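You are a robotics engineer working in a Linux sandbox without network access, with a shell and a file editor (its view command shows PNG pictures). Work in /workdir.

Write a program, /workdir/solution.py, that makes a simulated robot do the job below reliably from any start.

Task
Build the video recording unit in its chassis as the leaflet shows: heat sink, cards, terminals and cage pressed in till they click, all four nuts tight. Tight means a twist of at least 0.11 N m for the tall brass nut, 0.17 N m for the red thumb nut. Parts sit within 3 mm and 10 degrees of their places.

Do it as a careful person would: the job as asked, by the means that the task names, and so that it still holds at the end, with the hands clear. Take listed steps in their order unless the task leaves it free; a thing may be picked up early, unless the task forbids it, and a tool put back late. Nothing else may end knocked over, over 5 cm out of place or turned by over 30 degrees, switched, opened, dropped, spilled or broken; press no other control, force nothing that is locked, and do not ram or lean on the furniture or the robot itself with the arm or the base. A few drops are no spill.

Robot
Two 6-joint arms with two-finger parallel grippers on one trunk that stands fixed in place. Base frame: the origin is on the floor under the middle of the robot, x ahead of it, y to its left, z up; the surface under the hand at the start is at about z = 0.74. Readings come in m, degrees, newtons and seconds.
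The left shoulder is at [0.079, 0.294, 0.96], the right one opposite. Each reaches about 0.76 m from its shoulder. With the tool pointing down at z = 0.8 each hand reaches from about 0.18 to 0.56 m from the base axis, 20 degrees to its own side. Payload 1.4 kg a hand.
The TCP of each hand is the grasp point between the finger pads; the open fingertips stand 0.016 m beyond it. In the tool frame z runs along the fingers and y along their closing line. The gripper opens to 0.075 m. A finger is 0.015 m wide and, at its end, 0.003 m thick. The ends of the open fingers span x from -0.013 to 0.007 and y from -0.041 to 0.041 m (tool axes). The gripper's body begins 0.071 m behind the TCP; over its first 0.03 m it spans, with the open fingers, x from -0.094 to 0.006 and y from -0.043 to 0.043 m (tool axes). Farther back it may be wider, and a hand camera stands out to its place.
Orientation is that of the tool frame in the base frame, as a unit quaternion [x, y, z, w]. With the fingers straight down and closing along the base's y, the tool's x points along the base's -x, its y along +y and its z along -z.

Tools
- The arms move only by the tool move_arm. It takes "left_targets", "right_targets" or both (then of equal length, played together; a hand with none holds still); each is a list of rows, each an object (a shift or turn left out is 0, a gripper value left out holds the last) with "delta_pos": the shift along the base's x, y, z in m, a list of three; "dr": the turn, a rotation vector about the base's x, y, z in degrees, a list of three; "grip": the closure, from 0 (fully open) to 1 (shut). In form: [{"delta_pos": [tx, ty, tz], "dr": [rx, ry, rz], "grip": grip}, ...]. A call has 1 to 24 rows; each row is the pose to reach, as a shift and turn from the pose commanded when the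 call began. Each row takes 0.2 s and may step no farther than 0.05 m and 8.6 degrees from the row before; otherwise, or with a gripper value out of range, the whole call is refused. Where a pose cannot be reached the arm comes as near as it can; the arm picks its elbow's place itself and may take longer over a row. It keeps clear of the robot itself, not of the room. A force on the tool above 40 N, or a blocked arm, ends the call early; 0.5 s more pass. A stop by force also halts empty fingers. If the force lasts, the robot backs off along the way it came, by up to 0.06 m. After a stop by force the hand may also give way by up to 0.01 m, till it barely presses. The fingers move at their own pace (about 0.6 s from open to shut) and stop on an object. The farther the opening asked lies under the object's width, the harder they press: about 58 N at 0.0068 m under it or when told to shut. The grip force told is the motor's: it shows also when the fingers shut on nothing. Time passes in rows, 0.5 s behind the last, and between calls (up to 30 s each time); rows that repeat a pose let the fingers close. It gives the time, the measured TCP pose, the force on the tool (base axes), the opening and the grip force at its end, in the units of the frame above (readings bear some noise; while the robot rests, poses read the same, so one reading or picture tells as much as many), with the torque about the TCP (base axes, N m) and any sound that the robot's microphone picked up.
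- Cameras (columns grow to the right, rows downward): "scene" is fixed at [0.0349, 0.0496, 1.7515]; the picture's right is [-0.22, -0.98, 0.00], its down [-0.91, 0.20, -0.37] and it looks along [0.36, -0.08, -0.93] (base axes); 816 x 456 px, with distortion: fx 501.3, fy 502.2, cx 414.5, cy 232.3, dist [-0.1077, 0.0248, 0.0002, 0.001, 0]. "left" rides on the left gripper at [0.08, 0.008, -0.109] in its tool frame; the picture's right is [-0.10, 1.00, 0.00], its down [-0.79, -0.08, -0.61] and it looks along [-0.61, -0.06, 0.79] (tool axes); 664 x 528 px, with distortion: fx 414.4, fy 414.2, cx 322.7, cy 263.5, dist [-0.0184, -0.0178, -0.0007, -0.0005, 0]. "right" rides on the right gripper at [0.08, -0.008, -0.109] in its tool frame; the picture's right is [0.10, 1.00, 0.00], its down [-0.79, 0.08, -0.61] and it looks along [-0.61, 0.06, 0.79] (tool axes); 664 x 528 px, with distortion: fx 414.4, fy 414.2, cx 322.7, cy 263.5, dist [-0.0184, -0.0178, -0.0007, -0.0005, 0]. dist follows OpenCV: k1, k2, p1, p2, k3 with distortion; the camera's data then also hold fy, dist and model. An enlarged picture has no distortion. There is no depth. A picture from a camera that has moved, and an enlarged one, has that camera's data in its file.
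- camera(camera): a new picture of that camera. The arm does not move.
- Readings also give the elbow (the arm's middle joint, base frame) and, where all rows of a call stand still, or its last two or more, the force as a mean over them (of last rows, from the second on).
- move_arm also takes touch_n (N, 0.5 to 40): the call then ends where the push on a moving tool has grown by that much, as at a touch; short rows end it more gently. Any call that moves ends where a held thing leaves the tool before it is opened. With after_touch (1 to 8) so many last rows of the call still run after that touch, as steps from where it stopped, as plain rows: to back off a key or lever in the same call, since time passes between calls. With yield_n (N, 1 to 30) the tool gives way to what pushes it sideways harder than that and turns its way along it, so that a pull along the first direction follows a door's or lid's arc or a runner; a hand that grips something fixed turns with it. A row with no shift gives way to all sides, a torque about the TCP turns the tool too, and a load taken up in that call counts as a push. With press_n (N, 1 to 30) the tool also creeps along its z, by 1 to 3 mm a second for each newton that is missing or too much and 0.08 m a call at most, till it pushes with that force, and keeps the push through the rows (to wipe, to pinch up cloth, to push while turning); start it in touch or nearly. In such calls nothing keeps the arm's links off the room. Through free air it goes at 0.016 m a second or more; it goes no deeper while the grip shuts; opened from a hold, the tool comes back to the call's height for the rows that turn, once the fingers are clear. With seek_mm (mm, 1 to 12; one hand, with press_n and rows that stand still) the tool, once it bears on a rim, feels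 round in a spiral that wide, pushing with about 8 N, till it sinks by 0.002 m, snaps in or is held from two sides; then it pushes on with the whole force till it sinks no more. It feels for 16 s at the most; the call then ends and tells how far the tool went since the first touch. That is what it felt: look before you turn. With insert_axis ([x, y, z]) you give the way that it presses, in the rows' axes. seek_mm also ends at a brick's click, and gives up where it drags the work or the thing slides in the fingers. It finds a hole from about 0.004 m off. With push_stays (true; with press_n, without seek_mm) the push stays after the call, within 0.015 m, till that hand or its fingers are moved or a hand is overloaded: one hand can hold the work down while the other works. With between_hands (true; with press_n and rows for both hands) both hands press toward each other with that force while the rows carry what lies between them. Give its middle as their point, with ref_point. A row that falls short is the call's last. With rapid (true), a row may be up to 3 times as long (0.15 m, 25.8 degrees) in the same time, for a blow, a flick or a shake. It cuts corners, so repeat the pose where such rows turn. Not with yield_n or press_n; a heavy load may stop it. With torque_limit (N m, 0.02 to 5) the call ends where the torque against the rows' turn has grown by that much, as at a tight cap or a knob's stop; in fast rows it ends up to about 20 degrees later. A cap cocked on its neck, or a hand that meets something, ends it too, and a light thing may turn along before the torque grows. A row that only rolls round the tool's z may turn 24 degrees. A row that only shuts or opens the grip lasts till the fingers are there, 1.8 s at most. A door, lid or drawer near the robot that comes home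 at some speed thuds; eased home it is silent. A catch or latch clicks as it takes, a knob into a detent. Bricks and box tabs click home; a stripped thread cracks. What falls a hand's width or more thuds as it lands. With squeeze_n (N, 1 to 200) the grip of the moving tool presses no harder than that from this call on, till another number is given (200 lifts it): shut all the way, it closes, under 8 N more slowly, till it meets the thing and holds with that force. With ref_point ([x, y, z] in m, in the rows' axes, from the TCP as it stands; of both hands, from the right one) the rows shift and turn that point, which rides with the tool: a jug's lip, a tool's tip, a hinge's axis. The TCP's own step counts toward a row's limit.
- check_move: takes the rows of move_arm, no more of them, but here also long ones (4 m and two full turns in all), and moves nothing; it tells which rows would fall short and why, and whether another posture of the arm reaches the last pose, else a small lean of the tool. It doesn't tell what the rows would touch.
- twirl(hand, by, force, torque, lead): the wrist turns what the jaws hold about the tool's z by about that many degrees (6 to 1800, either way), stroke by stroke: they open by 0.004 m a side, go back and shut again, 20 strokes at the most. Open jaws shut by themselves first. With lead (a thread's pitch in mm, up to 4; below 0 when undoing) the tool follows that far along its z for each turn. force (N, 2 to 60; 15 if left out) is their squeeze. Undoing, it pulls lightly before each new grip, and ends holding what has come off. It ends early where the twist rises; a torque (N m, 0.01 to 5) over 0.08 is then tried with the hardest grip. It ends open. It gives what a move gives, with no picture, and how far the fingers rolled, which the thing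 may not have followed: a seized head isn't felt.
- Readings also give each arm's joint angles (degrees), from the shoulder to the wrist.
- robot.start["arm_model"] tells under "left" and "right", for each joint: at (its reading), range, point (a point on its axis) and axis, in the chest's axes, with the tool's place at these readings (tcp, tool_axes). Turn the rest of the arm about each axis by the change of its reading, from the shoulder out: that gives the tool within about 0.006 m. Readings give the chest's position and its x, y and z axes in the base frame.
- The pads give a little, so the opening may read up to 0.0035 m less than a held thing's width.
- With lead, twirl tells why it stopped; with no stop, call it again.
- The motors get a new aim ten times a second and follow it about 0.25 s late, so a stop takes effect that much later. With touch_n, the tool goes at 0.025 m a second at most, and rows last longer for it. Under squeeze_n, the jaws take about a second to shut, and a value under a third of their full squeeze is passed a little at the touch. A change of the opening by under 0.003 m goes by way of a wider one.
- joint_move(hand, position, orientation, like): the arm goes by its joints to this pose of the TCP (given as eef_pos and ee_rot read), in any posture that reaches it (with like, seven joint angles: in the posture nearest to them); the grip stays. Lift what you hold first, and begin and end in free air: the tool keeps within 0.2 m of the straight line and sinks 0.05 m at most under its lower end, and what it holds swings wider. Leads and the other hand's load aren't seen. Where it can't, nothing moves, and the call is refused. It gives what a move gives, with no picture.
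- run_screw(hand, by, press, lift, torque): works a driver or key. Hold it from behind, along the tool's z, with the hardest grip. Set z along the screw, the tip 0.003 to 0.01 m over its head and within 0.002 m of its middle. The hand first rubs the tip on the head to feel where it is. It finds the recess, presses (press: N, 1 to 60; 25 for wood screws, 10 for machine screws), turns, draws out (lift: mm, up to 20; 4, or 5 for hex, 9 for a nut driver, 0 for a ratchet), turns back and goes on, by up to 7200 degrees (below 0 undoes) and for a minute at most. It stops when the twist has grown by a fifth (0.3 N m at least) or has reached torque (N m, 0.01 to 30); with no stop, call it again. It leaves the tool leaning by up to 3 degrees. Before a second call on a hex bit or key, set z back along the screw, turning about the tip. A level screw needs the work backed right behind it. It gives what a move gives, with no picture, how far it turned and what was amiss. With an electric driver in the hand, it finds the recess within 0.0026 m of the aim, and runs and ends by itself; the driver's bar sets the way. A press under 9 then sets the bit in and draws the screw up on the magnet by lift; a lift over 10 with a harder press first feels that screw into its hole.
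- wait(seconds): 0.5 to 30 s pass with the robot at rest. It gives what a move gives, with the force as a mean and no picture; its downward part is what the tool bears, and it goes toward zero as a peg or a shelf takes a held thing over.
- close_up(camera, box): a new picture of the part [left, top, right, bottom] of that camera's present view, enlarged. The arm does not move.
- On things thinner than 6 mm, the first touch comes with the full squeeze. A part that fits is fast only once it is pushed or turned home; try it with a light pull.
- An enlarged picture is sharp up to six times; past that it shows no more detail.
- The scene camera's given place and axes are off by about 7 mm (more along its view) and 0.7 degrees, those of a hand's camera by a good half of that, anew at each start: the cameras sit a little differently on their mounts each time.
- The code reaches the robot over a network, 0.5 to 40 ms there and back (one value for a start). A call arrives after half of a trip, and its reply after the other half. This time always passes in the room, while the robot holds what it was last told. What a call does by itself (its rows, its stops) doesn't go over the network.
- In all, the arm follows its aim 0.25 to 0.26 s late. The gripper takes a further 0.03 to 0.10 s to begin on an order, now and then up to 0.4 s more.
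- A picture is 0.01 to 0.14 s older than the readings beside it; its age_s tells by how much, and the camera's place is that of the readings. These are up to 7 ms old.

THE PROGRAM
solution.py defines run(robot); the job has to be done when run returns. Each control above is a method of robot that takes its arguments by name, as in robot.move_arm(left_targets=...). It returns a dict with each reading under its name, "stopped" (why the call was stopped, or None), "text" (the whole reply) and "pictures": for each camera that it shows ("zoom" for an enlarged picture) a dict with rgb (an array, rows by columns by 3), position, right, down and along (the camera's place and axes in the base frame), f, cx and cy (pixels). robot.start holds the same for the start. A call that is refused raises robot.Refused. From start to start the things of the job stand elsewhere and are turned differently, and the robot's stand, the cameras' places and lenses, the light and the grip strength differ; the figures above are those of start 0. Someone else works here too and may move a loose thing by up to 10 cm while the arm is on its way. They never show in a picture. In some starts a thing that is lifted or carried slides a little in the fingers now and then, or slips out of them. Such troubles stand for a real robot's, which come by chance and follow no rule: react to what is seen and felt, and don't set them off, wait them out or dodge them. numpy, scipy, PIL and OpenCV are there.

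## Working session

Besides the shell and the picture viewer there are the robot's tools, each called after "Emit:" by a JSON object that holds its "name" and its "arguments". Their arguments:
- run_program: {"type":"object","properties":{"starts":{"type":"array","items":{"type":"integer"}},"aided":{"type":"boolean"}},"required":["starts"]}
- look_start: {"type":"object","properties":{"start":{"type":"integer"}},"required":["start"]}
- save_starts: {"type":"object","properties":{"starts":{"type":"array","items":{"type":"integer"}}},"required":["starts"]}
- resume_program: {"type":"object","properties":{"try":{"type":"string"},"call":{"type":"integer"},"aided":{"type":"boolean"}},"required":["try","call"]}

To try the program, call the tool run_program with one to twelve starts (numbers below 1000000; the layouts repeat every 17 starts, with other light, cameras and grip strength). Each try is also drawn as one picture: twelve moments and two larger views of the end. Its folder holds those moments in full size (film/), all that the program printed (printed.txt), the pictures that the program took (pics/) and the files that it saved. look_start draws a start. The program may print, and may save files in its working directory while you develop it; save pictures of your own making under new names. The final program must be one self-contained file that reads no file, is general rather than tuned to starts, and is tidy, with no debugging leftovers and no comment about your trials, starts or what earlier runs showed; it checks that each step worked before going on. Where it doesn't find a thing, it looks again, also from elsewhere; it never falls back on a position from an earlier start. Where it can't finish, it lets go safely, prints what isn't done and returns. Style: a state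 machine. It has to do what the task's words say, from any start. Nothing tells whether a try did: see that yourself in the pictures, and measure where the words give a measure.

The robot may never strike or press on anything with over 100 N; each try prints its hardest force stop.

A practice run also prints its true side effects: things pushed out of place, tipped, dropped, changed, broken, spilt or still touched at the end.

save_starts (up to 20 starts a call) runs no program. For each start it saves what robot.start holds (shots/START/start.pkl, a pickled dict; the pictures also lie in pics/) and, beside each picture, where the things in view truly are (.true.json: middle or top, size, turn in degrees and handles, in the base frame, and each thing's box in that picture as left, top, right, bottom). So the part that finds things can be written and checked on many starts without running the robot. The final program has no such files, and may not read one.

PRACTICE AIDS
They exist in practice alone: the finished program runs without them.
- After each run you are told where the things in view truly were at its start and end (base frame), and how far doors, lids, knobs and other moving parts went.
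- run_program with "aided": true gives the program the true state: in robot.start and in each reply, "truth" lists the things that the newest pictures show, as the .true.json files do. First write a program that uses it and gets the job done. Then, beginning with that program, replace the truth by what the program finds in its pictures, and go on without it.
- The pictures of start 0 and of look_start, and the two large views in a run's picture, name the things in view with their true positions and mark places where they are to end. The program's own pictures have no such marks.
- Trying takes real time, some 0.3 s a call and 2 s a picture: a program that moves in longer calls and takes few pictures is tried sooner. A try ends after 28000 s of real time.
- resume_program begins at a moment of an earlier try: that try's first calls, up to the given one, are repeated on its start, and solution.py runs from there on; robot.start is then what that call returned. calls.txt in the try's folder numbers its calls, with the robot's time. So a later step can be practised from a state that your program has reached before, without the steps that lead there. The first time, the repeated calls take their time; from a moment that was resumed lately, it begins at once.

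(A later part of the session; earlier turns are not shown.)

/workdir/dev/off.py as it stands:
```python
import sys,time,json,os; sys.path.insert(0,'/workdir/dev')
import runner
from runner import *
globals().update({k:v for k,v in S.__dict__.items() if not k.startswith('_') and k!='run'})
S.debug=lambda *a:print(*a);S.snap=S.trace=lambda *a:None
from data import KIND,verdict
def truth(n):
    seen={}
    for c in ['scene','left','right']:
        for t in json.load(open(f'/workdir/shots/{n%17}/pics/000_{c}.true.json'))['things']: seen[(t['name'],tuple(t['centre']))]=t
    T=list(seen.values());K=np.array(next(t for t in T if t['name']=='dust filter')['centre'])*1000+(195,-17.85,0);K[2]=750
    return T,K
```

Emit:
{"name": "run_program", "arguments": {"starts": [152,153,154,155,156,157,158,159,160,161,162,163]}}

```text
start 152: the program ran to its end; ended at 773 s after 757 calls; force stops 0; side effects: none; picture: runs/035_start152/film.png
truly, at the start (base frame, m): main board middle [0.592, 0.167, 0.765], turned -90.0 degrees; coin cell middle [0.389, 0.015, 0.76], turned -90.0 degrees; cooling fan middle [0.427, -0.339, 0.77], turned 96.0 degrees; dust filter middle [0.365, -0.045, 0.778], turned -90.0 degrees; video disk middle [0.4, -0.22, 0.785], turned -90.0 degrees; video disk middle [0.4, -0.285, 0.785], turned -90.0 degrees; recorder lid middle [0.568, -0.288, 0.791], turned -90.0 degrees; tall brass nut middle [0.426, 0.112, 0.761], turned -86.0 degrees; tall brass nut middle [0.345, 0.004, 0.761], turned 69.0 degrees; heat sink middle [0.434, 0.261, 0.749], turned 140.0 degrees; memory card middle [0.485, 0.105, 0.764], turned -90.0 degrees; power card middle [0.316, -0.062, 0.755], turned 30.0 degrees; alarm terminal middle [0.37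, 0.077, 0.759], turned 40.0 degrees; alarm terminal middle [0.289, -0.133, 0.745], turned 61.0 degrees; disk cage middle [0.401, -0.114, 0.77], turned -86.0 degrees; red thumb nut middle [0.293, -0.307, 0.752], turned -87.0 degrees
truly, at the end (base frame, m): main board middle [0.572, -0.029, 0.767], turned -90.0 degrees; coin cell middle [0.39, 0.015, 0.76], turned -90.0 degrees; cooling fan middle [0.428, -0.339, 0.77], turned 96.0 degrees; dust filter middle [0.366, -0.045, 0.778], turned -90.0 degrees; video disk middle [0.401, -0.22, 0.785], turned -90.0 degrees; video disk middle [0.401, -0.285, 0.785], turned -90.0 degrees; recorder lid middle [0.569, -0.288, 0.791], turned -90.0 degrees; tall brass nut middle [0.426, 0.038, 0.761], turned 151.0 degrees; tall brass nut middle [0.591, -0.068, 0.777], turned 43.0 degrees; heat sink middle [0.434, 0.261, 0.749], turned 140.0 degrees; memory card middle [0.486, 0.105, 0.764], turned -90.0 degrees; power card middle [0.317, -0.062, 0.755], turned 31.0 degrees; alarm terminal middle [0.37, 0.077, 0.759], turned 40.0 degrees; alarm terminal middle [0.289, -0.133, 0.745], turned 61.0 degrees; disk cage middle [0.402, -0.114, 0.77], turned -86.0 degrees; red thumb nut middle [0.293, -0.307, 0.752], turned -87.0 degrees
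Trouble in lower: the brass nut does not go in
Trouble in lower: the brass nut does not go in
Trouble in lower: the brass nut does not go in
Trouble in align: something is in the hand's way
Trouble in lower: the brass nut does not go in
Trouble in lower: the brass nut does not go in
Trouble in lower: the brass nut does not go in
Trouble in lower: the brass nut does not go in
Trouble in lower: the brass nut does not go in
Trouble in lower: the brass nut does not go in
Trouble in lower: the brass nut does not go in
Trouble in lower: the brass nut does not go in
Trouble in lower: the brass nut does not go in
Trouble in lower: the brass nut does not go in
Trouble in lower: the brass nut does not go in
Trouble in lower: the brass nut does not go in
Trouble in lower: the brass nut does not go in
Trouble in lower: the brass nut does not go in
Trouble in lower: the brass nut does not go in
Trouble in lower: the brass nut does not go in
Not done: brass nut, brass nut, coin cell, heat sink, power card, memory card, terminal, terminal, fan, filter, cage, disk, disk, lid, red nut, red nut

start 153: the program ran to its end; ended at 2263 s after 1658 calls; force stops 0; side effects: none; picture: runs/035_start153/film.png
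truly, at the start (base frame, m): main board middle [0.379, 0.344, 0.747], turned -88.0 degrees; coin cell middle [0.389, 0.065, 0.76], turned -90.0 degrees; cooling fan middle [0.278, -0.129, 0.745], turned 84.0 degrees; dust filter middle [0.365, 0.005, 0.778], turned -90.0 degrees; video disk middle [0.4, -0.17, 0.785], turned -90.0 degrees; video disk middle [0.4, -0.235, 0.785], turned -90.0 degrees; recorder lid middle [0.548, -0.239, 0.791], turned 81.0 degrees; tall brass nut middle [0.654, 0.196, 0.761], turned 33.0 degrees; tall brass nut middle [0.369, -0.037, 0.761], turned -177.0 degrees; heat sink middle [0.606, 0.131, 0.759], turned -176.0 degrees; memory card middle [0.485, 0.155, 0.764], turned -90.0 degrees; power card middle [0.284, 0.157, 0.756], turned 30.0 degrees; alarm terminal middle [0.355, 0.181, 0.759], turned 29.0 degrees; alarm terminal middle [0.272, -0.076, 0.749], turned -96.0 degrees; disk cage middle [0.4, -0.085, 0.77], turned -90.0 degrees; red thumb nut middle [0.314, -0.327, 0.757], turned 113.0 degrees
truly, at the end (base frame, m): recorder lid middle [0.558, -0.013, 0.811], turned -90.0 degrees; red thumb nut middle [0.506, -0.037, 0.842], turned 30.0 degrees; red thumb nut middle [0.612, -0.038, 0.842], turned 53.0 degrees; red t-shirt middle [0.42, -0.52, 0.773]; grey washing basket middle [0.43, -0.526, 0.76], turned -90.0 degrees
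Trouble in release: the arm was stopped
Trouble in grip: the fingers did not close on the memory card
Trouble in carry: the arm was stopped on its way
Trouble in carry: the arm was stopped on its way
The unit is built.

start 154: the program ran to its end; ended at 2039 s after 1309 calls; force stops 0; side effects: none; picture: runs/035_start154/film.png
truly, at the start (base frame, m): main board middle [0.642, 0.267, 0.765], turned -90.0 degrees; coin cell middle [0.439, 0.115, 0.76], turned -90.0 degrees; cooling fan middle [0.377, 0.276, 0.77], turned 167.0 degrees; dust filter middle [0.415, 0.055, 0.778], turned -90.0 degrees; video disk middle [0.45, -0.12, 0.785], turned -90.0 degrees; video disk middle [0.45, -0.185, 0.785], turned -90.0 degrees; recorder lid middle [0.61, -0.181, 0.791], turned 89.0 degrees; tall brass nut middle [0.518, 0.045, 0.761], turned 176.0 degrees; tall brass nut middle [0.669, 0.182, 0.761], turned -133.0 degrees; heat sink middle [0.604, 0.168, 0.759], turned -80.0 degrees; memory card middle [0.535, 0.205, 0.764], turned -90.0 degrees; power card middle [0.361, 0.189, 0.755], turned -23.0 degrees; alarm terminal middle [0.486, 0.325, 0.759], turned 62.0 degrees; alarm terminal middle [0.338, 0.331, 0.752], turned -158.0 degrees; disk cage middle [0.357, -0.001, 0.77], turned -178.0 degrees; red thumb nut middle [0.328, -0.108, 0.747], turned 143.0 degrees
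truly, at the end (base frame, m): recorder lid middle [0.609, 0.039, 0.811], turned -90.0 degrees; red thumb nut middle [0.662, 0.013, 0.842], turned 98.0 degrees; red thumb nut middle [0.556, 0.013, 0.842], turned -153.0 degrees; red t-shirt middle [0.47, -0.47, 0.773]; grey washing basket middle [0.48, -0.476, 0.76], turned -90.0 degrees
Trouble in carry: the arm was stopped on its way
The unit is built.

start 155: the program ran to its end; ended at 2102 s after 1365 calls; force stops 0; side effects: none; picture: runs/035_start155/film.png
truly, at the start (base frame, m): main board middle [0.636, 0.11, 0.765], turned -22.0 degrees; coin cell middle [0.439, -0.035, 0.76], turned -90.0 degrees; cooling fan middle [0.334, -0.329, 0.765], turned 158.0 degrees; dust filter middle [0.415, -0.095, 0.778], turned -90.0 degrees; video disk middle [0.45, -0.27, 0.785], turned -90.0 degrees; video disk middle [0.45, -0.335, 0.785], turned -90.0 degrees; recorder lid middle [0.618, -0.338, 0.791], turned -90.0 degrees; tall brass nut middle [0.74, 0.107, 0.751], turned -59.0 degrees; tall brass nut middle [0.478, -0.086, 0.761], turned 90.0 degrees; heat sink middle [0.51, 0.189, 0.757], turned -45.0 degrees; memory card middle [0.535, 0.055, 0.764], turned -90.0 degrees; power card middle [0.414, 0.198, 0.747], turned -109.0 degrees; alarm terminal middle [0.337, 0.017, 0.749], turned 120.0 degrees; alarm terminal middle [0.442, -0.078, 0.759], turned 163.0 degrees; disk cage middle [0.346, -0.12, 0.768], turned 11.0 degrees; red thumb nut middle [0.408, -0.222, 0.757], turned -37.0 degrees
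truly, at the end (base frame, m): cooling fan middle [0.561, -0.073, 0.776], turned 89.0 degrees; dust filter middle [0.553, -0.073, 0.784], turned -90.0 degrees; video disk middle [0.608, -0.157, 0.794], turned -90.0 degrees; recorder lid middle [0.608, -0.112, 0.811], turned -90.0 degrees; power card middle [0.629, -0.036, 0.778], turned 90.0 degrees; alarm terminal middle [0.655, -0.057, 0.771], turned 90.0 degrees; alarm terminal middle [0.655, -0.089, 0.771], turned -90.0 degrees; disk cage middle [0.608, -0.173, 0.776], turned -90.0 degrees; red thumb nut middle [0.662, -0.138, 0.842], turned -50.0 degrees; red thumb nut middle [0.556, -0.137, 0.842], turned -58.0 degrees; red t-shirt middle [0.47, -0.62, 0.773]; grey washing basket middle [0.48, -0.626, 0.76], turned -90.0 degrees
Trouble in press: the terminal does not click
The unit is built.

start 156: the program ran to its end; ended at 2117 s after 1390 calls; force stops 0; side effects: none; picture: runs/035_start156/film.png
truly, at the start (base frame, m): main board middle [0.492, 0.317, 0.765], turned -90.0 degrees; coin cell middle [0.289, 0.165, 0.76], turned -90.0 degrees; cooling fan middle [0.246, 0.309, 0.77], turned -88.0 degrees; dust filter middle [0.265, 0.105, 0.778], turned -90.0 degrees; video disk middle [0.3, -0.07, 0.785], turned -90.0 degrees; video disk middle [0.3, -0.135, 0.785], turned -90.0 degrees; recorder lid middle [0.468, -0.138, 0.791], turned -90.0 degrees; tall brass nut middle [0.24, 0.199, 0.761], turned -166.0 degrees; tall brass nut middle [0.244, 0.419, 0.751], turned -77.0 degrees; heat sink middle [0.238, 0.253, 0.759], turned 35.0 degrees; memory card middle [0.385, 0.255, 0.764], turned -90.0 degrees; power card middle [0.31, 0.394, 0.75], turned -112.0 degrees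; alarm terminal middle [0.321, 0.331, 0.759], turned 95.0 degrees; alarm terminal middle [0.329, 0.195, 0.759], turned 149.0 degrees; disk cage middle [0.3, 0.015, 0.77], turned -90.0 degrees; red thumb nut middle [0.206, -0.008, 0.757], turned -171.0 degrees
truly, at the end (base frame, m): recorder lid middle [0.459, 0.088, 0.811], turned -90.0 degrees; red thumb nut middle [0.512, 0.063, 0.842], turned -163.0 degrees; red thumb nut middle [0.178, -0.063, 0.747], turned -10.0 degrees; red t-shirt middle [0.32, -0.42, 0.773]; grey washing basket middle [0.33, -0.426, 0.76], turned -90.0 degrees; teal t-shirt middle [0.577, 0.553, 0.772]; cream washing basket middle [0.588, 0.562, 0.76], turned -90.0 degrees
Trouble in grip: the fingers did not close on the heat sink
Trouble in grip: the fingers did not close on the heat sink
Trouble in approach: the right camera does not find the kit
Trouble in approach: the right camera does not find the kit
Trouble in approach: the right camera does not find the kit
Trouble in approach: the right camera does not find the kit
Trouble in approach: the right camera does not find the kit
Trouble in approach: the right camera does not find the kit
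Trouble in approach: the right camera does not find the kit
Trouble in approach: the right camera does not find the kit
Trouble in approach: the right camera does not find the kit
Trouble in approach: the right camera does not find the kit
Trouble in approach: the right camera does not find the kit
Trouble in approach: the right camera does not find the kit
Trouble in approach: the right camera does not find the kit
Trouble in approach: the right camera does not find the kit
Trouble in approach: the right camera does not find the kit
Trouble in approach: the right camera does not find the kit
Trouble in approach: the right camera does not find the kit
Trouble in approach: the right camera does not find the kit
Trouble in approach: the right camera does not find the kit
Trouble in approach: the right camera does not find the kit
Trouble in approach: the right camera does not find the kit
Not done: red nut

start 157: the program ran to its end; ended at 1911 s after 1219 calls; force stops 0; side effects: none; picture: runs/035_start157/film.png
truly, at the start (base frame, m): main board middle [0.563, 0.079, 0.765], turned -180.0 degrees; coin cell middle [0.389, -0.035, 0.76], turned -90.0 degrees; cooling fan middle [0.455, 0.144, 0.77], turned -2.0 degrees; dust filter middle [0.365, -0.095, 0.778], turned -90.0 degrees; video disk middle [0.4, -0.27, 0.785], turned -90.0 degrees; video disk middle [0.4, -0.335, 0.785], turned -90.0 degrees; recorder lid middle [0.568, -0.338, 0.791], turned -90.0 degrees; tall brass nut middle [0.309, -0.111, 0.761], turned 106.0 degrees; tall brass nut middle [0.366, -0.234, 0.761], turned 95.0 degrees; heat sink middle [0.443, 0.247, 0.749], turned 45.0 degrees; memory card middle [0.485, 0.055, 0.764], turned -90.0 degrees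; power card middle [0.291, -0.065, 0.756], turned -18.0 degrees; alarm terminal middle [0.345, 0.199, 0.749], turned -7.0 degrees; alarm terminal middle [0.324, 0.021, 0.759], turned 45.0 degrees; disk cage middle [0.4, -0.185, 0.77], turned -90.0 degrees; red thumb nut middle [0.325, -0.394, 0.757], turned 66.0 degrees
truly, at the end (base frame, m): main board middle [0.569, -0.079, 0.767], turned -91.0 degrees; coin cell middle [0.553, -0.12, 0.771], turned -91.0 degrees; cooling fan middle [0.513, -0.073, 0.776], turned 90.0 degrees; recorder lid middle [0.559, -0.113, 0.811], turned -90.0 degrees; tall brass nut middle [0.59, -0.119, 0.773], turned 44.0 degrees; tall brass nut middle [0.536, -0.038, 0.773], turned 89.0 degrees; heat sink middle [0.565, -0.075, 0.772], turned 89.0 degrees; memory card middle [0.531, -0.087, 0.776], turned -91.0 degrees; power card middle [0.579, -0.037, 0.778], turned -91.0 degrees; alarm terminal middle [0.605, -0.09, 0.771], turned -90.0 degrees; alarm terminal middle [0.606, -0.058, 0.771], turned -90.0 degrees; disk cage middle [0.559, -0.174, 0.776], turned -90.0 degrees; red thumb nut middle [0.612, -0.138, 0.842], turned -90.0 degrees; red thumb nut middle [0.506, -0.138, 0.842], turned -78.0 degrees; red t-shirt middle [0.42, -0.62, 0.773]; grey washing basket middle [0.43, -0.626, 0.76], turned -90.0 degrees
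Trouble in press: the terminal does not click
Trouble in press: the terminal does not click
Trouble in press: the terminal does not click
The unit is built.

start 158: the program ran to its end; ended at 1814 s after 1072 calls; force stops 0; side effects: none; picture: runs/035_start158/film.png
truly, at the start (base frame, m): main board middle [0.566, 0.188, 0.765], turned -13.0 degrees; coin cell middle [0.389, 0.015, 0.76], turned -90.0 degrees; cooling fan middle [0.354, 0.247, 0.76], turned 24.0 degrees; dust filter middle [0.365, -0.045, 0.778], turned -90.0 degrees; video disk middle [0.4, -0.22, 0.785], turned -90.0 degrees; video disk middle [0.4, -0.285, 0.785], turned -90.0 degrees; recorder lid middle [0.568, -0.288, 0.791], turned -90.0 degrees; tall brass nut middle [0.479, 0.241, 0.751], turned 0.0 degrees; tall brass nut middle [0.312, 0.082, 0.761], turned -37.0 degrees; heat sink middle [0.298, 0.036, 0.757], turned 128.0 degrees; memory card middle [0.485, 0.105, 0.764], turned -90.0 degrees; power card middle [0.441, 0.223, 0.755], turned 76.0 degrees; alarm terminal middle [0.434, 0.295, 0.749], turned -174.0 degrees; alarm terminal middle [0.41, -0.055, 0.76], turned -75.0 degrees; disk cage middle [0.4, -0.135, 0.77], turned -90.0 degrees; red thumb nut middle [0.42, -0.323, 0.757], turned -15.0 degrees
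truly, at the end (base frame, m): main board middle [0.57, -0.028, 0.767], turned -91.0 degrees; coin cell middle [0.554, -0.069, 0.771], turned -91.0 degrees; cooling fan middle [0.513, -0.022, 0.776], turned 89.0 degrees; recorder lid middle [0.559, -0.062, 0.811], turned -90.0 degrees; tall brass nut middle [0.536, 0.012, 0.773], turned 5.0 degrees; tall brass nut middle [0.59, -0.068, 0.773], turned -98.0 degrees; heat sink middle [0.566, -0.024, 0.772], turned -90.0 degrees; memory card middle [0.532, -0.036, 0.776], turned -91.0 degrees; power card middle [0.58, 0.014, 0.778], turned 89.0 degrees; alarm terminal middle [0.606, -0.039, 0.771], turned -91.0 degrees; alarm terminal middle [0.606, -0.007, 0.771], turned -90.0 degrees; disk cage middle [0.559, -0.123, 0.776], turned -91.0 degrees; red thumb nut middle [0.506, -0.087, 0.842], turned 169.0 degrees; red t-shirt middle [0.42, -0.57, 0.773]; grey washing basket middle [0.43, -0.576, 0.76], turned -90.0 degrees
The unit is built.

start 159: the program ran to its end; ended at 1294 s after 827 calls; force stops 0; side effects: none; picture: runs/035_start159/film.png
truly, at the start (base frame, m): main board middle [0.542, 0.217, 0.765], turned -90.0 degrees; coin cell middle [0.339, 0.065, 0.76], turned -90.0 degrees; cooling fan middle [0.268, 0.188, 0.77], turned -16.0 degrees; dust filter middle [0.315, 0.005, 0.778], turned -90.0 degrees; video disk middle [0.35, -0.17, 0.785], turned -90.0 degrees; video disk middle [0.35, -0.235, 0.785], turned -90.0 degrees; recorder lid middle [0.518, -0.238, 0.791], turned -90.0 degrees; tall brass nut middle [0.299, 0.073, 0.761], turned -145.0 degrees; tall brass nut middle [0.376, 0.042, 0.761], turned -106.0 degrees; heat sink middle [0.352, 0.289, 0.756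], turned 83.0 degrees; memory card middle [0.435, 0.155, 0.764], turned -90.0 degrees; power card middle [0.245, -0.049, 0.748], turned 5.0 degrees; alarm terminal middle [0.463, 0.214, 0.759], turned 105.0 degrees; alarm terminal middle [0.235, 0.165, 0.745], turned -95.0 degrees; disk cage middle [0.35, -0.085, 0.77], turned -90.0 degrees; red thumb nut middle [0.321, -0.363, 0.754], turned 146.0 degrees
truly, at the end (base frame, m): main board middle [0.519, 0.021, 0.767], turned -90.0 degrees; coin cell middle [0.504, -0.019, 0.771], turned -90.0 degrees; cooling fan middle [0.268, 0.188, 0.77], turned -16.0 degrees; dust filter middle [0.315, 0.005, 0.778], turned -90.0 degrees; video disk middle [0.35, -0.17, 0.785], turned -90.0 degrees; video disk middle [0.35, -0.235, 0.785], turned -90.0 degrees; recorder lid middle [0.518, -0.238, 0.791], turned -90.0 degrees; tall brass nut middle [0.486, 0.062, 0.773], turned -86.0 degrees; tall brass nut middle [0.539, -0.018, 0.773], turned -100.0 degrees; heat sink middle [0.515, 0.025, 0.772], turned -90.0 degrees; memory card middle [0.481, 0.014, 0.775], turned -90.0 degrees; power card middle [0.529, 0.063, 0.778], turned -90.0 degrees; alarm terminal middle [0.555, 0.043, 0.771], turned 90.0 degrees; alarm terminal middle [0.283, -0.304, 0.755], turned 90.0 degrees; disk cage middle [0.35, -0.085, 0.77], turned -90.0 degrees; red thumb nut middle [0.321, -0.363, 0.754], turned 146.0 degrees
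Trouble in grip: the fingers did not get round the part
Trouble in grip: the fingers did not get round the part
Trouble in grip: the fingers did not get round the part
Trouble in grip: the fingers did not get round the part
Trouble in grip: the fingers did not get round the part
Trouble in grip: the fingers did not get round the part
Trouble in grip: the fingers did not get round the part
Trouble in grip: the fingers did not get round the part
Trouble in grip: the fingers did not get round the part
Trouble in grip: the fingers did not get round the part
Trouble in grip: the fingers did not get round the part
Trouble in grip: the fingers did not get round the part
Trouble in grip: the fingers did not get round the part
Trouble in grip: the fingers did not get round the part
Trouble in grip: the fingers did not get round the part
Trouble in grip: the fingers did not get round the part
Trouble in grip: the fingers did not get round the part
Trouble in grip: the fingers did not get round the part
Trouble in grip: the fingers did not get round the part
Trouble in grip: the fingers did not get round the part
Trouble in grip: the fingers did not get round the part
Not done: terminal, fan, filter, cage, disk, disk, lid, red nut, red nut

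start 160: the program ran to its end; ended at 2010 s after 1290 calls; force stops 0; side effects: none; picture: runs/035_start160/film.png
truly, at the start (base frame, m): main board middle [0.642, 0.267, 0.765], turned -90.0 degrees; coin cell middle [0.439, 0.115, 0.76], turned -90.0 degrees; cooling fan middle [0.475, 0.012, 0.77], turned -170.0 degrees; dust filter middle [0.415, 0.055, 0.778], turned -90.0 degrees; video disk middle [0.45, -0.12, 0.785], turned -90.0 degrees; video disk middle [0.45, -0.185, 0.785], turned -90.0 degrees; recorder lid middle [0.618, -0.188, 0.791], turned -90.0 degrees; tall brass nut middle [0.528, 0.274, 0.761], turned 63.0 degrees; tall brass nut middle [0.414, 0.344, 0.751], turned 59.0 degrees; heat sink middle [0.384, 0.213, 0.759], turned -167.0 degrees; memory card middle [0.535, 0.205, 0.764], turned -90.0 degrees; power card middle [0.346, 0.135, 0.756], turned -170.0 degrees; alarm terminal middle [0.335, 0.313, 0.745], turned -87.0 degrees; alarm terminal middle [0.534, 0.351, 0.745], turned 22.0 degrees; disk cage middle [0.383, -0.015, 0.77], turned -92.0 degrees; red thumb nut middle [0.336, -0.151, 0.747], turned -171.0 degrees
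truly, at the end (base frame, m): recorder lid middle [0.608, 0.039, 0.811], turned -90.0 degrees; red thumb nut middle [0.555, 0.014, 0.842], turned 82.0 degrees; red thumb nut middle [0.661, 0.014, 0.842], turned -84.0 degrees; red t-shirt middle [0.47, -0.47, 0.773]; grey washing basket middle [0.48, -0.476, 0.76], turned -90.0 degrees
Trouble in lower: the lid does not go in
Trouble in align: something is in the hand's way
Trouble in align: something is in the hand's way
Trouble in align: something is in the hand's way
Trouble in align: something is in the hand's way
The unit is built.

start 161: the program ran to its end; ended at 1879 s after 1174 calls; force stops 0; side effects: none; picture: runs/035_start161/film.png
truly, at the start (base frame, m): main board middle [0.592, 0.167, 0.765], turned -90.0 degrees; coin cell middle [0.39, 0.015, 0.76], turned -90.0 degrees; cooling fan middle [0.397, 0.274, 0.76], turned 54.0 degrees; dust filter middle [0.365, -0.045, 0.778], turned -90.0 degrees; video disk middle [0.4, -0.22, 0.785], turned -90.0 degrees; video disk middle [0.4, -0.285, 0.785], turned -90.0 degrees; recorder lid middle [0.568, -0.288, 0.791], turned -90.0 degrees; tall brass nut middle [0.374, 0.092, 0.761], turned -154.0 degrees; tall brass nut middle [0.447, 0.132, 0.761], turned -70.0 degrees; heat sink middle [0.465, 0.275, 0.749], turned 61.0 degrees; memory card middle [0.485, 0.105, 0.764], turned -90.0 degrees; power card middle [0.312, 0.134, 0.755], turned -59.0 degrees; alarm terminal middle [0.52, 0.083, 0.759], turned 162.0 degrees; alarm terminal middle [0.369, 0.132, 0.759], turned 168.0 degrees; disk cage middle [0.312, -0.075, 0.77], turned 5.0 degrees; red thumb nut middle [0.391, -0.339, 0.757], turned 19.0 degrees
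truly, at the end (base frame, m): recorder lid middle [0.558, -0.062, 0.811], turned -90.0 degrees; red thumb nut middle [0.506, -0.087, 0.842], turned -96.0 degrees; red t-shirt middle [0.42, -0.57, 0.773]; grey washing basket middle [0.43, -0.576, 0.76], turned -90.0 degrees
Trouble in lower: the brass nut does not go in
Trouble in test_nut: the fingers did not close on the nut
The unit is built.

start 162: the program ran to its end; ended at 1839 s after 1132 calls; force stops 0; side effects: none; picture: runs/035_start162/film.png
truly, at the start (base frame, m): main board middle [0.577, 0.227, 0.765], turned -70.0 degrees; coin cell middle [0.389, 0.065, 0.76], turned -90.0 degrees; cooling fan middle [0.291, 0.235, 0.766], turned 1.0 degrees; dust filter middle [0.365, 0.005, 0.778], turned -90.0 degrees; video disk middle [0.4, -0.17, 0.785], turned -90.0 degrees; video disk middle [0.4, -0.235, 0.785], turned -90.0 degrees; recorder lid middle [0.568, -0.238, 0.791], turned -90.0 degrees; tall brass nut middle [0.369, 0.182, 0.761], turned -24.0 degrees; tall brass nut middle [0.344, 0.239, 0.761], turned 151.0 degrees; heat sink middle [0.313, 0.135, 0.759], turned 147.0 degrees; memory card middle [0.485, 0.155, 0.764], turned -90.0 degrees; power card middle [0.426, 0.346, 0.756], turned 119.0 degrees; alarm terminal middle [0.27, 0.083, 0.749], turned -90.0 degrees; alarm terminal middle [0.313, 0.039, 0.759], turned -17.0 degrees; disk cage middle [0.351, -0.088, 0.77], turned 16.0 degrees; red thumb nut middle [0.424, -0.272, 0.757], turned 83.0 degrees
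truly, at the end (base frame, m): main board middle [0.57, 0.021, 0.767], turned -91.0 degrees; coin cell middle [0.553, -0.019, 0.771], turned -91.0 degrees; cooling fan middle [0.513, 0.028, 0.776], turned -90.0 degrees; dust filter middle [0.502, 0.028, 0.784], turned -90.0 degrees; video disk middle [0.559, -0.057, 0.794], turned -91.0 degrees; video disk middle [0.558, -0.089, 0.794], turned -91.0 degrees; recorder lid middle [0.56, -0.012, 0.811], turned -90.0 degrees; tall brass nut middle [0.536, 0.062, 0.773], turned -159.0 degrees; tall brass nut middle [0.59, -0.018, 0.773], turned 149.0 degrees; heat sink middle [0.566, 0.026, 0.772], turned 90.0 degrees; memory card middle [0.532, 0.014, 0.776], turned -91.0 degrees; power card middle [0.581, 0.064, 0.778], turned 89.0 degrees; alarm terminal middle [0.606, 0.011, 0.771], turned -91.0 degrees; alarm terminal middle [0.606, 0.043, 0.771], turned 90.0 degrees; disk cage middle [0.559, -0.073, 0.776], turned -91.0 degrees; red thumb nut middle [0.613, -0.038, 0.842], turned 24.0 degrees
The unit is built.

start 163: the program ran to its end; ended at 1662 s after 1005 calls; force stops 0; side effects: none; picture: runs/035_start163/film.png
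truly, at the start (base frame, m): main board middle [0.542, 0.267, 0.765], turned -90.0 degrees; coin cell middle [0.339, 0.115, 0.76], turned -90.0 degrees; cooling fan middle [0.413, 0.254, 0.77], turned -170.0 degrees; dust filter middle [0.315, 0.055, 0.778], turned -90.0 degrees; video disk middle [0.35, -0.12, 0.785], turned -90.0 degrees; video disk middle [0.35, -0.185, 0.785], turned -90.0 degrees; recorder lid middle [0.518, -0.188, 0.791], turned -90.0 degrees; tall brass nut middle [0.34, 0.354, 0.751], turned -68.0 degrees; tall brass nut middle [0.265, 0.267, 0.761], turned 151.0 degrees; heat sink middle [0.287, 0.197, 0.759], turned 58.0 degrees; memory card middle [0.435, 0.205, 0.764], turned -90.0 degrees; power card middle [0.391, 0.11, 0.755], turned 40.0 degrees; alarm terminal middle [0.429, 0.358, 0.745], turned -178.0 degrees; alarm terminal middle [0.303, 0.106, 0.759], turned 155.0 degrees; disk cage middle [0.306, -0.022, 0.77], turned 81.0 degrees; red thumb nut middle [0.272, -0.215, 0.757], turned -12.0 degrees
truly, at the end (base frame, m): recorder lid middle [0.509, 0.038, 0.811], turned -90.0 degrees; red thumb nut middle [0.562, 0.013, 0.842], turned -42.0 degrees; red thumb nut middle [0.456, 0.013, 0.842], turned -35.0 degrees; red t-shirt middle [0.37, -0.47, 0.773]; grey washing basket middle [0.38, -0.476, 0.76], turned -90.0 degrees; teal t-shirt middle [0.624, 0.501, 0.772]; cream washing basket middle [0.635, 0.51, 0.76], turned -90.0 degrees
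The unit is built.
```

```bash
cd /workdir; cat dev/raw.py dev/fs.py; ls runs/035_start152; ls runs/035_start152/pics | grep png | tr '\n' ' ' | cut -c1-3000; sed -n 100,104p runs/035_start152/calls.txt | cut -c1-400
```

```text
"""Pictures of final-build runs (no states), registered on the kit."""
import sys; sys.path.insert(0,'/workdir/dev')
from off import *
from builtins import print
from dbg import draw
def files(run): return {int(f.split('/')[-1].split('_')[0]):f for f in glob.glob(f'/workdir/runs/{run}/pics/*.png') if not f.split('/')[-1].startswith('000')}
def loadv(f):
    p=json.load(open(f[:-3]+'json'));p['rgb']=np.array(Image.open(f).convert('RGB'));return View(p)
def raw(run,n,model=KIT,covers=()):
    F=files(run);K=truth(int(run.split('start')[1]))[1]
    c=max(k for k in F if k<=n and 'zoom' not in F[k])
    vs=[loadv(F[c])]+([loadv(F[n])] if n!=c else [])
    for v in vs: v.T=shifted(v.told,-K)
    v=vs[0];eye,sight=v.T[:3,3],v.T[:3,2]
    poses=[shifted(turned(HERE,a*sight,eye),d*sight) for a in np.arange(-7.5,8,2.5) for d in(-18,0,18)]
    best=max((fit(model,vs,s,trust(20,5),(4,2.5,1.5,1,.6,.4),covers,eye+200*sight,HERE,300) for _,s in slide(model,v,poses,50,3,covers,200)[:6]),key=lambda f:f.score)
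    for v in vs: v.T=inv(best.T)@v.T
    plain=~silhouettes(vs[0],[(FIXTURES,HERE),(CHASSIS,HERE)]);plain=(on_field(vs[0],plain,0)>.99)&(ground(FIELD)==0)
    white=np.median(shades(on_field(vs[0],vs[0].rgb,0)[plain]),0)
    return vs[-1],white,best.score,F[c].split('_')[-1][:-4]
def sheet(ims,cols,w,out='a'):
    h=int(w*528/664);rows=-(-len(ims)//cols);A=np.zeros((rows*h,cols*w,3),np.uint8)
    for k,(im,txt) in enumerate(ims):
        s=min(w/im.shape[1],h/im.shape[0]);im=cv2.resize(im,None,fx=s,fy=s,interpolation=cv2.INTER_AREA)[:h,:w].copy();cv2.putText(im,txt,(3,14),0,.5,(255,255,0),1)
        A[k//cols*h:k//cols*h+im.shape[0],k%cols*w:k%cols*w+im.shape[1]]=im
    Image.fromarray(A).save(f'/workdir/tmp/{out}.png')
import sys,glob,cv2,numpy as np
run=sys.argv[1];cols=int(sys.argv[3]);w=int(sys.argv[4]);out=sys.argv[5] if len(sys.argv)>5 else 'a'
files={int(f.split('/')[-1].split('_')[0]):f for f in glob.glob(f'/workdir/runs/{run}/pics/*.png')}
ns=[]
for s in sys.argv[2].split(','):
    if '-' in s:
        kind=''
        if s[-1] in 'zc': kind=s[-1];s=s[:-1]
        a,b=map(int,s.split('-'));ns+=[n for n in sorted(files) if a<=n<=b and (kind=='' or ('zoom' in files[n])==(kind=='z'))]
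    else: ns.append(int(s))
h=int(w*528/664);rows=-(-len(ns)//cols);S=np.zeros((rows*h,cols*w,3),np.uint8)
for k,n in enumerate(ns):
    im=cv2.imread(files[n]);s=min(w/im.shape[1],h/im.shape[0]);im=cv2.resize(im,None,fx=s,fy=s,interpolation=cv2.INTER_AREA)[:h,:w]
    cv2.putText(im,files[n].split('/')[-1][:-4],(3,14),0,0.5,(0,255,255),1)
    S[k//cols*h:k//cols*h+im.shape[0],k%cols*w:k%cols*w+im.shape[1]]=im
cv2.imwrite(f'/workdir/tmp/{out}.png',S)
calls.txt
film
film.png
pics
printed.txt
solution.py
000_left.png 000_right.png 000_scene.png 004_zoom.png 006_zoom.png 008_left.png 011_left.png 013_left.png 014_zoom.png 015_zoom.png 016_zoom.png 018_zoom.png 019_zoom.png 020_zoom.png 021_zoom.png 025_left.png 026_zoom.png 027_zoom.png 028_zoom.png 032_left.png 033_zoom.png 036_left.png 037_zoom.png 038_zoom.png 039_zoom.png 041_left.png 042_zoom.png 045_left.png 047_left.png 048_zoom.png 051_left.png 052_zoom.png 063_left.png 064_zoom.png 068_left.png 069_zoom.png 076_left.png 077_zoom.png 086_left.png 087_zoom.png 091_zoom.png 093_zoom.png 096_right.png 098_right.png 100_right.png 104_right.png 105_zoom.png 109_right.png 110_zoom.png 113_right.png 114_zoom.png 116_right.png 117_zoom.png 128_right.png 129_zoom.png 136_right.png 137_zoom.png 148_right.png 149_zoom.png 163_right.png 164_zoom.png 169_right.png 170_zoom.png 174_right.png 175_zoom.png 181_right.png 182_zoom.png 189_right.png 190_zoom.png 196_right.png 197_zoom.png 203_right.png 204_zoom.png 208_right.png 209_zoom.png 215_right.png 216_zoom.png 222_right.png 223_zoom.png 230_right.png 231_zoom.png 241_right.png 242_zoom.png 246_right.png 247_zoom.png 250_right.png 251_zoom.png 257_right.png 258_zoom.png 264_right.png 265_zoom.png 273_right.png 274_zoom.png 278_right.png 279_zoom.png 283_right.png 284_zoom.png 290_right.png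 291_zoom.png 297_right.png 298_zoom.png 305_right.png 306_zoom.png 310_right.png 311_zoom.png 315_right.png 316_zoom.png 322_right.png 323_zoom.png 329_right.png 330_zoom.png 338_right.png 339_zoom.png 349_right.png 350_zoom.png 362_right.png 363_zoom.png 367_right.png 368_zoom.png 372_right.png 373_zoom.png 378_right.png 379_zoom.png 385_right.png 386_zoom.png 393_right.png 394_zoom.png 398_right.png 399_zoom.png 402_right.png 403_zoom.png 408_right.png 409_zoom.png 416_right.png 417_zoom.png 423_right.png 424_zoom.png 428_right.png 429_zoom.png 432_right.png 433_zoom.png 439_right.png 440_zoom.png 446_right.png 447_zoom.png 453_right.png 454_zoom.png 457_right.png 458_zoom.png 462_right.png 463_zoom.png 468_right.png 469_zoom.png 475_right.png 476_zoom.png 482_right.png 483_zoom.png 488_right.png 489_zoom.png 493_right.png 494_zoom.png 499_right.png 500_zoom.png 506_right.png 507_zoom.png 514_right.png 515_zoom.png 525_right.png 526_zoom.png 538_right.png 539_zoom.png 543_right.png 544_zoom.png 548_right.png 549_zoom.png 554_right.png 555_zoom.png 561_right.png 562_zoom.png 569_right.png 570_zoom.png 574_right.png 575_zoom.png 578_right.png 579_zoom.png 585_right.png 586_zoom.png 592_right.png 593_zoom.png 600_right.png 601_zoom.png 606_right.png 607_zoom.png 612_right.png 613_zoom.png 618_right.png 619_zoom.png 625_right.png 626_zoom.png 634_right.png 635_zoom.png 639_right.png 640_zoom.png 643_right.png 644_zoom.png 649_right.png 650_zoom.png 656_right.png 657_zoom.png 664_right.png 665_zoom.png 668_right.png 669_zoom.png 672_right.png 673_zoom.png 678_right.png 679_zoom.png 685_right.png 686_zoom.png 693_right.png 694_zoom.png 702_right.png 703_zoom.png 713_rig
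100 116.1 s move_arm
101 117.0 s move_arm
102 118.5 s move_arm
103 119.4 s move_arm
104 120.7 s move_arm
```

```bash
cd /workdir; cat src/h_sight.py; sed -n 1,150p src/f_arm.py; cat src/g_motion.py
```

```text
# ------------------------------------------------------------------------------------------- sightings of the kit

FINGER_BOX = [175, 150, 495, 404]
KIT_FOUND = 0.42


def find_kit(view):
    """The pose of the mat with the chassis in a picture of the scene camera (base frame)."""
    grid = [pose(KIT_NEAR + (x, y, 0), spin(a * Z)) for x in range(-120, 121, 60) for y in range(-150, 151, 60)
            for a in (-4, 0, 4)]
    starts = [pose(view.on_level(view.pixels(T[:3, 3]), KIT_NEAR[2]), T[:3, :3])
              for _, T in slide(KIT, view, grid, 36, 4, most=500)[:5]]
    return max((fit(KIT, [view], T, trust((20, 20, 8), (0.7, 0.7, 4)), (5, 3, 2)) for T in starts), key=lambda f: f.score)


def measure_mount(arm):
    """Learns how the hand's camera truly sits, from the outline of the fingers at two openings."""
    eye, found = arm.told_mount[:3, 3], None
    for opening in (22, WIDEST):
        arm.open(opening)
        view = View(arm.robot.close_up(camera=arm.side, box=FINGER_BOX)["pictures"]["zoom"], arm.told_mount)
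        model = finger_outlines(arm.width)
        model.middle = np.zeros(3)
        if found is None:
            starts = slide(model, view, [pose(d * arm.told_mount[:3, 2]) for d in range(-12, 13, 3)], 14, 0.6)[:4]
            found = max((fit(model, [view], T, trust(5, 0.4), (1.5, 1, 0.6, 0.4, 0.25), about=eye, anchor=HERE)
                         for _, T in starts), key=lambda f: f.score)
        else:
            found = fit(model, [view], found.T, found.info, (1, 0.6, 0.4, 0.25), about=apply(found.T, eye))
    arm.mount = inv(found.T) @ arm.told_mount
    return found.score


def register(arm, views, covers, model=KIT):
    """Corrects the arm's calibration by the fixed things in pictures taken from one pose. Gives the fit's score."""
    arm.local = HERE
    T = arm.T
    for view in views[::-1]:
        view.T = T @ arm.mount
    eye, sight, covers = view.T[:3, 3], view.T[:3, 2], [*arm.cover(), *covers]
    doubt = arm.calibration.doubt(arm.q)
    prior = np.linalg.inv(6 * doubt)
    turn = np.sqrt(np.trace(doubt[3:, 3:]) / 3)
    shift = np.hypot(np.sqrt(np.trace(doubt[:3, :3]) / 3), 4 * turn)
    best = fit(model, views, HERE, prior, (1.6, 1, 0.6, 0.4), covers, T[:3, 3], most=300) if shift < 3 else Fit(HERE)
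    if best.score < KIT_FOUND + 0.08 and (shift > 3 or best.count > 150):
        turns, depths = (step * np.arange(-n, n + 1) for step, n in ((2.5, min(int(1.8 * turn), 6)), (18, int(shift > 7))))
        poses = [shifted(turned(HERE, a * sight, eye), d * sight) for a in turns for d in depths]
        for _, start in slide(model, view, poses, np.clip(5 * shift, 28, 85), 3, covers, 200)[:4]:
            found = fit(model, views, start, prior / 6, (4, 2.5, 1.5, 1, 0.6, 0.4), covers, T[:3, 3], HERE, 300)
            best = max(best, found, key=lambda f: f.score)
            if best.score > KIT_FOUND + 0.15:
                break
    true = inv(best.T) @ T
    miss = difference(true, T)
    odd = miss @ np.linalg.solve(doubt, miss) > 60
    debug(f"  register {best.score:.2f} n{best.count} shift {shift:.1f} miss {miss.round(1)}", "ODD" * int(odd))  #d
    wild = arm.known and np.linalg.norm(miss[3:]) > 9
    if wild or best.score < KIT_FOUND + 0.1 * odd or best.count < (250 if odd or shift > 5 else 60):
        return 0.0
    arm.calibration.learn(arm.q, true, best.seen)
    modelled = arm.calibration.tool(arm.q)
    rest = np.linalg.solve(best.seen + np.linalg.inv(UNEXPLAINED), best.seen @ difference(true, modelled))
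    arm.local = shifted(turned(HERE, rest[3:], modelled[:3, 3]), rest[:3])
    for view in views:
        view.T = arm.T @ arm.mount
    return best.score


def chassis_vantage(arm, relief, earlier, rng):
    """A tool pose from which the camera sees much of the kit, with a posture unlike the earlier ones."""
    targets = rng.uniform((-70, -40, 0), (0, 70, 0), (900, 3))
    poses = vantages(arm, targets, (240, 360), rng, 48)[:150]
    poses = poses[relief.room(poses, arm.shell()) > TRANSIT_ROOM]
    if not len(poses):
        raise Trouble("no place to look at the kit from")
    q = arm.readings(poses)
    novelty = np.min([np.linalg.norm(q - other, axis=1) for other in earlier] + [np.full(len(q), 45)], 0)
    return poses[np.argmax(in_picture(arm, poses, KIT.edges()[0][::15]).mean(1) * novelty)]

# --------------------------------------------------------------------------------------------------------- arm

STIFFNESS = np.radians([80.0, 80, 80, 10, 10, 10]) * 1000
FRICTION = np.array([0.15, 0.46, 0.27, 0.22, 0.18, 0.22])
SCATTER = np.array([0.12, 0.2, 0.4, 0.35, 0.17, 0.17])
ROW_SHIFT, ROW_TURN, ROWS, HARDEST = 47.0, 8.2, 24, 200

# What is learnt of an arm: joint offsets, how three joints bend, the kit's shift and turn, the tool's shift and turn.
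USUAL_BEND = (0.6, 0.0, 0.85)
ERROR_SPREAD = np.array([1, 1.5, 1.5, 3, 3, 4, 0.5, 0.4, 0.5, 15, 15, 8, 0.6, 0.6, 1, 0.7, 0.7, 0.7, 0.3, 0.3, 0.3])
KIT_NEAR = np.array([535.0, 0.0, 750.0])
UNEXPLAINED = np.diag(np.r_[0.7, 0.7, 0.7, 0.18, 0.18, 0.18] ** 2)


def difference(A, B):
    """The shift of the origin and the turn that lead from pose B to pose A."""
    return np.r_[A[:3, 3] - B[:3, 3], spin_of(A[:3, :3] @ B[:3, :3].T)]


def displaced(T, step):
    """The pose that differs from T by that much."""
    return pose(T[:3, 3] + step[:3], spin(step[3:]) @ T[:3, :3])


class Trouble(Exception):
    """A step did not go as planned."""


class Calibration:
    """Where the tool truly is in the world for given joint readings, learnt from sightings of the kit."""

    def __init__(self, side, kit):
        self.side, self.sightings = side, []
        self.guess = np.r_[np.zeros(6), USUAL_BEND, kit[:3, 3] - KIT_NEAR, spin_of(kit), np.zeros(6)]
        self.errors, self.spread = self.guess, np.diag(ERROR_SPREAD ** 2)

    @staticmethod
    def frames(errors):
        return pose(KIT_NEAR + errors[9:12], spin(errors[12:15])), pose(errors[15:18], spin(errors[18:21]))

    @staticmethod
    def bend(q, errors):
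        lever = np.sin(np.radians(np.cumsum(q[..., 1:4], -1)))
        extra = np.zeros(np.shape(q)) + errors[:6]
        extra[..., 1:4] += errors[6:9] * (lever - (0.5, 0.9, 0.3))
        return extra

    def tool(self, q, errors=None):
        errors = self.errors if errors is None else errors
        kit, tip = self.frames(errors)
        return inv(kit) @ chain(self.side, q + self.bend(q, errors))[0] @ tip

    def readings(self, T):
        """The joint readings at which the tool is at these world poses."""
        kit, tip = self.frames(self.errors)
        true = joints(self.side, kit @ T @ inv(tip))
        q = true - self.bend(true - self.errors[:6], self.errors)
        q[..., 2] = np.where(true[..., 2] < STRAIGHTEST + 1, np.minimum(true[..., 2], q[..., 2]), q[..., 2])
        return q

    def rates(self, q):
        here = self.tool(q)
        return np.array([difference(self.tool(q, self.errors + d), here) for d in 0.1 * np.eye(len(self.errors))]).T / 0.1

    def doubt(self, q):
        """The covariance of the tool's pose."""
        J = self.rates(q)
        return J @ self.spread @ J.T + UNEXPLAINED

    def learn(self, q, T, info):
        """Takes in a sighting of the tool at T. One that disagrees with all the others counts for little."""
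        noise = 4 * np.linalg.inv(info + trust(100, 30)) + UNEXPLAINED
        self.sightings = self.sightings[:12] + self.sightings[12:][-45:] + [[q, T, noise, None]]
        for _ in range(4 if len(self.sightings) < 6 else 1):
            for sighting in self.sightings:
                if len(self.sightings) < 6 or sighting[3] is None:
                    sighting[3] = self.rates(sighting[0])
            misses = np.array([difference(T, self.tool(q)) for q, T, _, _ in self.sightings])
            noises, J = (np.array([sighting[k] for sighting in self.sightings]) for k in (2, 3))
            for again in range(4):
                JW = J.transpose(0, 2, 1) @ np.linalg.inv(noises)
                self.spread = np.linalg.inv(np.diag(ERROR_SPREAD ** -2) + (JW @ J).sum(0))
                step = self.spread @ ((self.guess - self.errors) / ERROR_SPREAD ** 2 + np.einsum("kij,kj->i", JW, misses))
                rest = (misses - J @ step)[..., None]
                odd = (rest * np.linalg.solve(noises - J @ self.spread @ J.transpose(0, 2, 1), rest)).sum((1, 2))
                if len(odd) < 4 or odd.max() < 35:
                    break
                noises[odd.argmax()] *= 30
            self.errors = self.errors + step


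class Arm:
    """One arm. aim is the pose last commanded and read the pose last read, both in the base frame.
    The aim is reckoned so that the tool comes to it with its load; sag is what the load takes."""

    def __init__(self, robot, side, kit):
        self.robot, self.side = robot, side
        self.calibration = Calibration(side, kit)
        self.local = HERE
        self.note(robot.start)
        self.aim = self.read
        self.told_mount = inv(self.read) @ View(robot.start["pictures"][side]).told
        self.mount = self.told_mount
        self.opening, self.load, self.anchor = WIDEST, None, None
        self.heard, self.whites, self.wary = "", [], 0.0
        self.sag, self.slipped = np.zeros(6), False

    def call(self, control, **arguments):
        reply = getattr(self.robot, control)(**arguments)
        self.heard += str(reply.get("heard") or "")
        return reply

    def note(self, reply):
        def value(name):
            return np.asarray(reply[f"{self.side}_{name}"], float)

        self.read = pose(1000 * value("eef_pos"), Rotation.from_quat(value("ee_rot")).as_matrix())
        self.q, self.width = joints(self.side, self.read), 1000 * float(value("width"))
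        self.force, self.moment, self.squeeze = value("force"), value("moment"), float(value("gripper_force"))

    def steady(self):
        """Reads the pose anew till two readings agree."""
        for _ in range(3):
            before = self.read
            self.note(self.call("wait", seconds=0.5))
            if gap(before, self.read)[0] < 1.5:
                break
            debug("UNSTEADY", self.side, (self.q - joints(self.side, before)).round(1), difference(self.read, before).round(1))  #d

    @property
    def T(self):
        """The tool's pose in the world."""
        return self.local @ self.calibration.tool(self.q)

    @property
    def kit(self):
        """The world's pose in the base frame."""
        return Calibration.frames(self.calibration.errors)[0]

    @property
    def known(self):
        return len(self.calibration.sightings) >= 3 and len(self.whites) > 0

    @property
    def white(self):
        """The shades in which the hand's camera shows the mat."""
        return np.median(self.whites, 0)

    def readings(self, T):

# ------------------------------------------------------------------------------------------------------ motion

PARK = np.array([45.0, -5, 95, 75, 0, 0])
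TRANSIT_ROOM, TRUNK_BERTH, LEEWAY, SMALL_PARTS_TOP = 11.0, 25.0, 2.5, 40.0


def raised(arm, q, height, leaning):
    """The posture that holds the tool so much higher, or as near to that as the joints allow.
    If leaning is asked for, the tool leans rather than leaves the vertical line."""
    if height <= 0:
        return q
    T, margin = shifted(arm.local @ arm.calibration.tool(q), height * Z), LEEWAY + np.linalg.norm(arm.sag[:3]) / 5
    T = within_reach(arm, T, foot_of(arm, T)) if leaning else T
    return np.clip(bent(arm.readings(T), STRETCHED), JOINT_LOW + margin, JOINT_HIGH - margin)


def passage(arm, relief, shell, a, b, floor=-np.inf, berth=-np.inf):
    """The least room that the hand has on the straight way between two postures, also over a level floor.
    The way comes no nearer to the trunk than its ends do, or than the berth if one is given."""
    count = int(np.abs((b - a) * (1, 1, 0.7, 0.5, 0.4, 0.3)).sum() / 1.6) + 2
    trunk = trunk_room(arm.side, np.linspace(a, b, count))
    if trunk.min() < max(min(arm.wary + 2, trunk[0] - 0.5, trunk[-1] - 0.5), berth):
        return -np.inf
    poses = np.array([arm.local @ arm.calibration.tool(q) for q in np.linspace(a, b, count)])
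    return min(relief.room(poses, shell).min(), (poses[:, 2, :3] @ shell[:, :3].T + poses[:, 2, 3:]).min() - floor)


def route(arm, relief, goal):
    """Postures that lead to the goal: up, across and down, as low as there is room."""
    shell, ends = arm.shell(), (arm.q, goal)
    poses = np.array([arm.local @ arm.calibration.tool(q) for q in ends])
    tight = np.minimum(relief.room(poses, shell), 2) - 2.5
    floor = SMALL_PARTS_TOP if np.linalg.norm(poses[0, :2, 3] - poses[1, :2, 3]) > 70 else -np.inf
    inner = [np.r_[q[0] * share + PARK[0] * SIDES[arm.side] * (1 - share), PARK[1:4], q[4:] * share]
             for share in (1, 0.6) for q in [(arm.q + goal) / 2]]
    levels = (-np.inf, 50, 75, 100, 125, 150, 175, 210, 250)
    berths = (TRUNK_BERTH, -np.inf)[int(np.abs(goal - arm.q).max() < 10):]
    for berth, middle, leaning, level in itertools.product(berths, [None] + inner, (False, True), levels):
        up, down = ([raised(arm, q, h, leaning) for h in np.linspace(0, lift, 2 + int(lift // 60))] if lift > 0 else [q]
                    for q, lift in zip(ends, np.maximum(level - poses[:, 2, 3], 0)))
        across = [up[-1], down[-1]] if middle is None else [up[-1], middle, down[-1]]
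        legs = [(across, TRANSIT_ROOM, (floor, berth)), (up, tight[0], ()), (down, tight[1], ())]
        if all(passage(arm, relief, shell, a, b, *more) >= least for leg, least, more in legs for a, b in zip(leg, leg[1:])):
            return [leg for leg in (up[1:], across[1:], down[-2::-1]) if leg]
    raise Trouble("no free way for the arm")


def travel(arm, relief, goal):
    """Takes the arm to a posture or a world pose."""
    goal = goal if goal.ndim == 1 else bent(arm.readings(goal), STRAIGHTEST)
    if np.abs(goal - arm.q).max() > 0.8 and not arm.follow(route(arm, relief, goal)):
        raise Trouble("the arm was stopped on its way")


def vantages(arm, targets, distances, rng, slant=45):
    """Tool poses that the arm can take and from which its camera sees a target just past the fingertips."""
    count = len(targets)
    sight = arm.mount[:3, :3] @ unit([0, -0.22, 1])
    facing = np.degrees(np.arctan2(*(targets[:, :2] + KIT_NEAR[:2] - SHOULDER[:2] * (1, SIDES[arm.side])).T[::-1]))
    R = (Rotation.from_rotvec(np.outer(facing + rng.uniform(-120, 120, count), Z), degrees=True)
         * Rotation.from_rotvec(np.outer(angle(sight, Z) - rng.uniform(0, slant, count), Y), degrees=True)
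         * Rotation.from_matrix(DOWN)
         * Rotation.from_rotvec(np.outer(rng.uniform(-50, 50, count), sight), degrees=True)).as_matrix()
    poses = np.tile(HERE, (count, 1, 1))
    poses[:, :3, :3] = R
    poses[:, :3, 3] = targets - R @ arm.mount[:3, 3] - rng.uniform(*distances, (count, 1)) * (R @ sight)
    return poses[arm.reach(poses) > 2 * LEEWAY]


@functools.lru_cache(16)
def open_sky(side, width):
    """Which directions (every fourth pixel) the hand leaves free for its camera, with a margin."""
    eye = at(80, 8 * SIDES[side], -109)
    R = spin(5.7 * SIDES[side] * Z) @ spin(-37.6 * Y) @ spin(90 * Z)
    pixels = np.stack(np.meshgrid(*(np.arange(2, n, 4) for n in HAND_SIZE)), -1)
    rays = np.dstack([(pixels - HAND_CENTRE) / HAND_FOCUS, np.ones(pixels.shape[:2])]) @ R.T
    return ~hand_cover(width).hides(eye, eye + 300 * rays.reshape(-1, 3), 3.0).reshape(pixels.shape[:2])


def in_picture(arm, poses, points):
    """For each tool pose and each point: whether the hand's camera sees it past the fingers."""
    camera = poses @ arm.told_mount
    q = (points - camera[:, None, :3, 3]) @ camera[:, :3, :3]
    pixels = HAND_CENTRE + HAND_FOCUS * q[..., :2] / np.maximum(q[..., 2:], 1)
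    inside = ((pixels > 20) & (pixels < HAND_SIZE - 20)).all(-1)
    u, v = np.moveaxis(np.clip(pixels, 0, HAND_SIZE - 1).astype(int) // 4, -1, 0)
    return inside & open_sky(arm.side, round(arm.width))[v, u]
```

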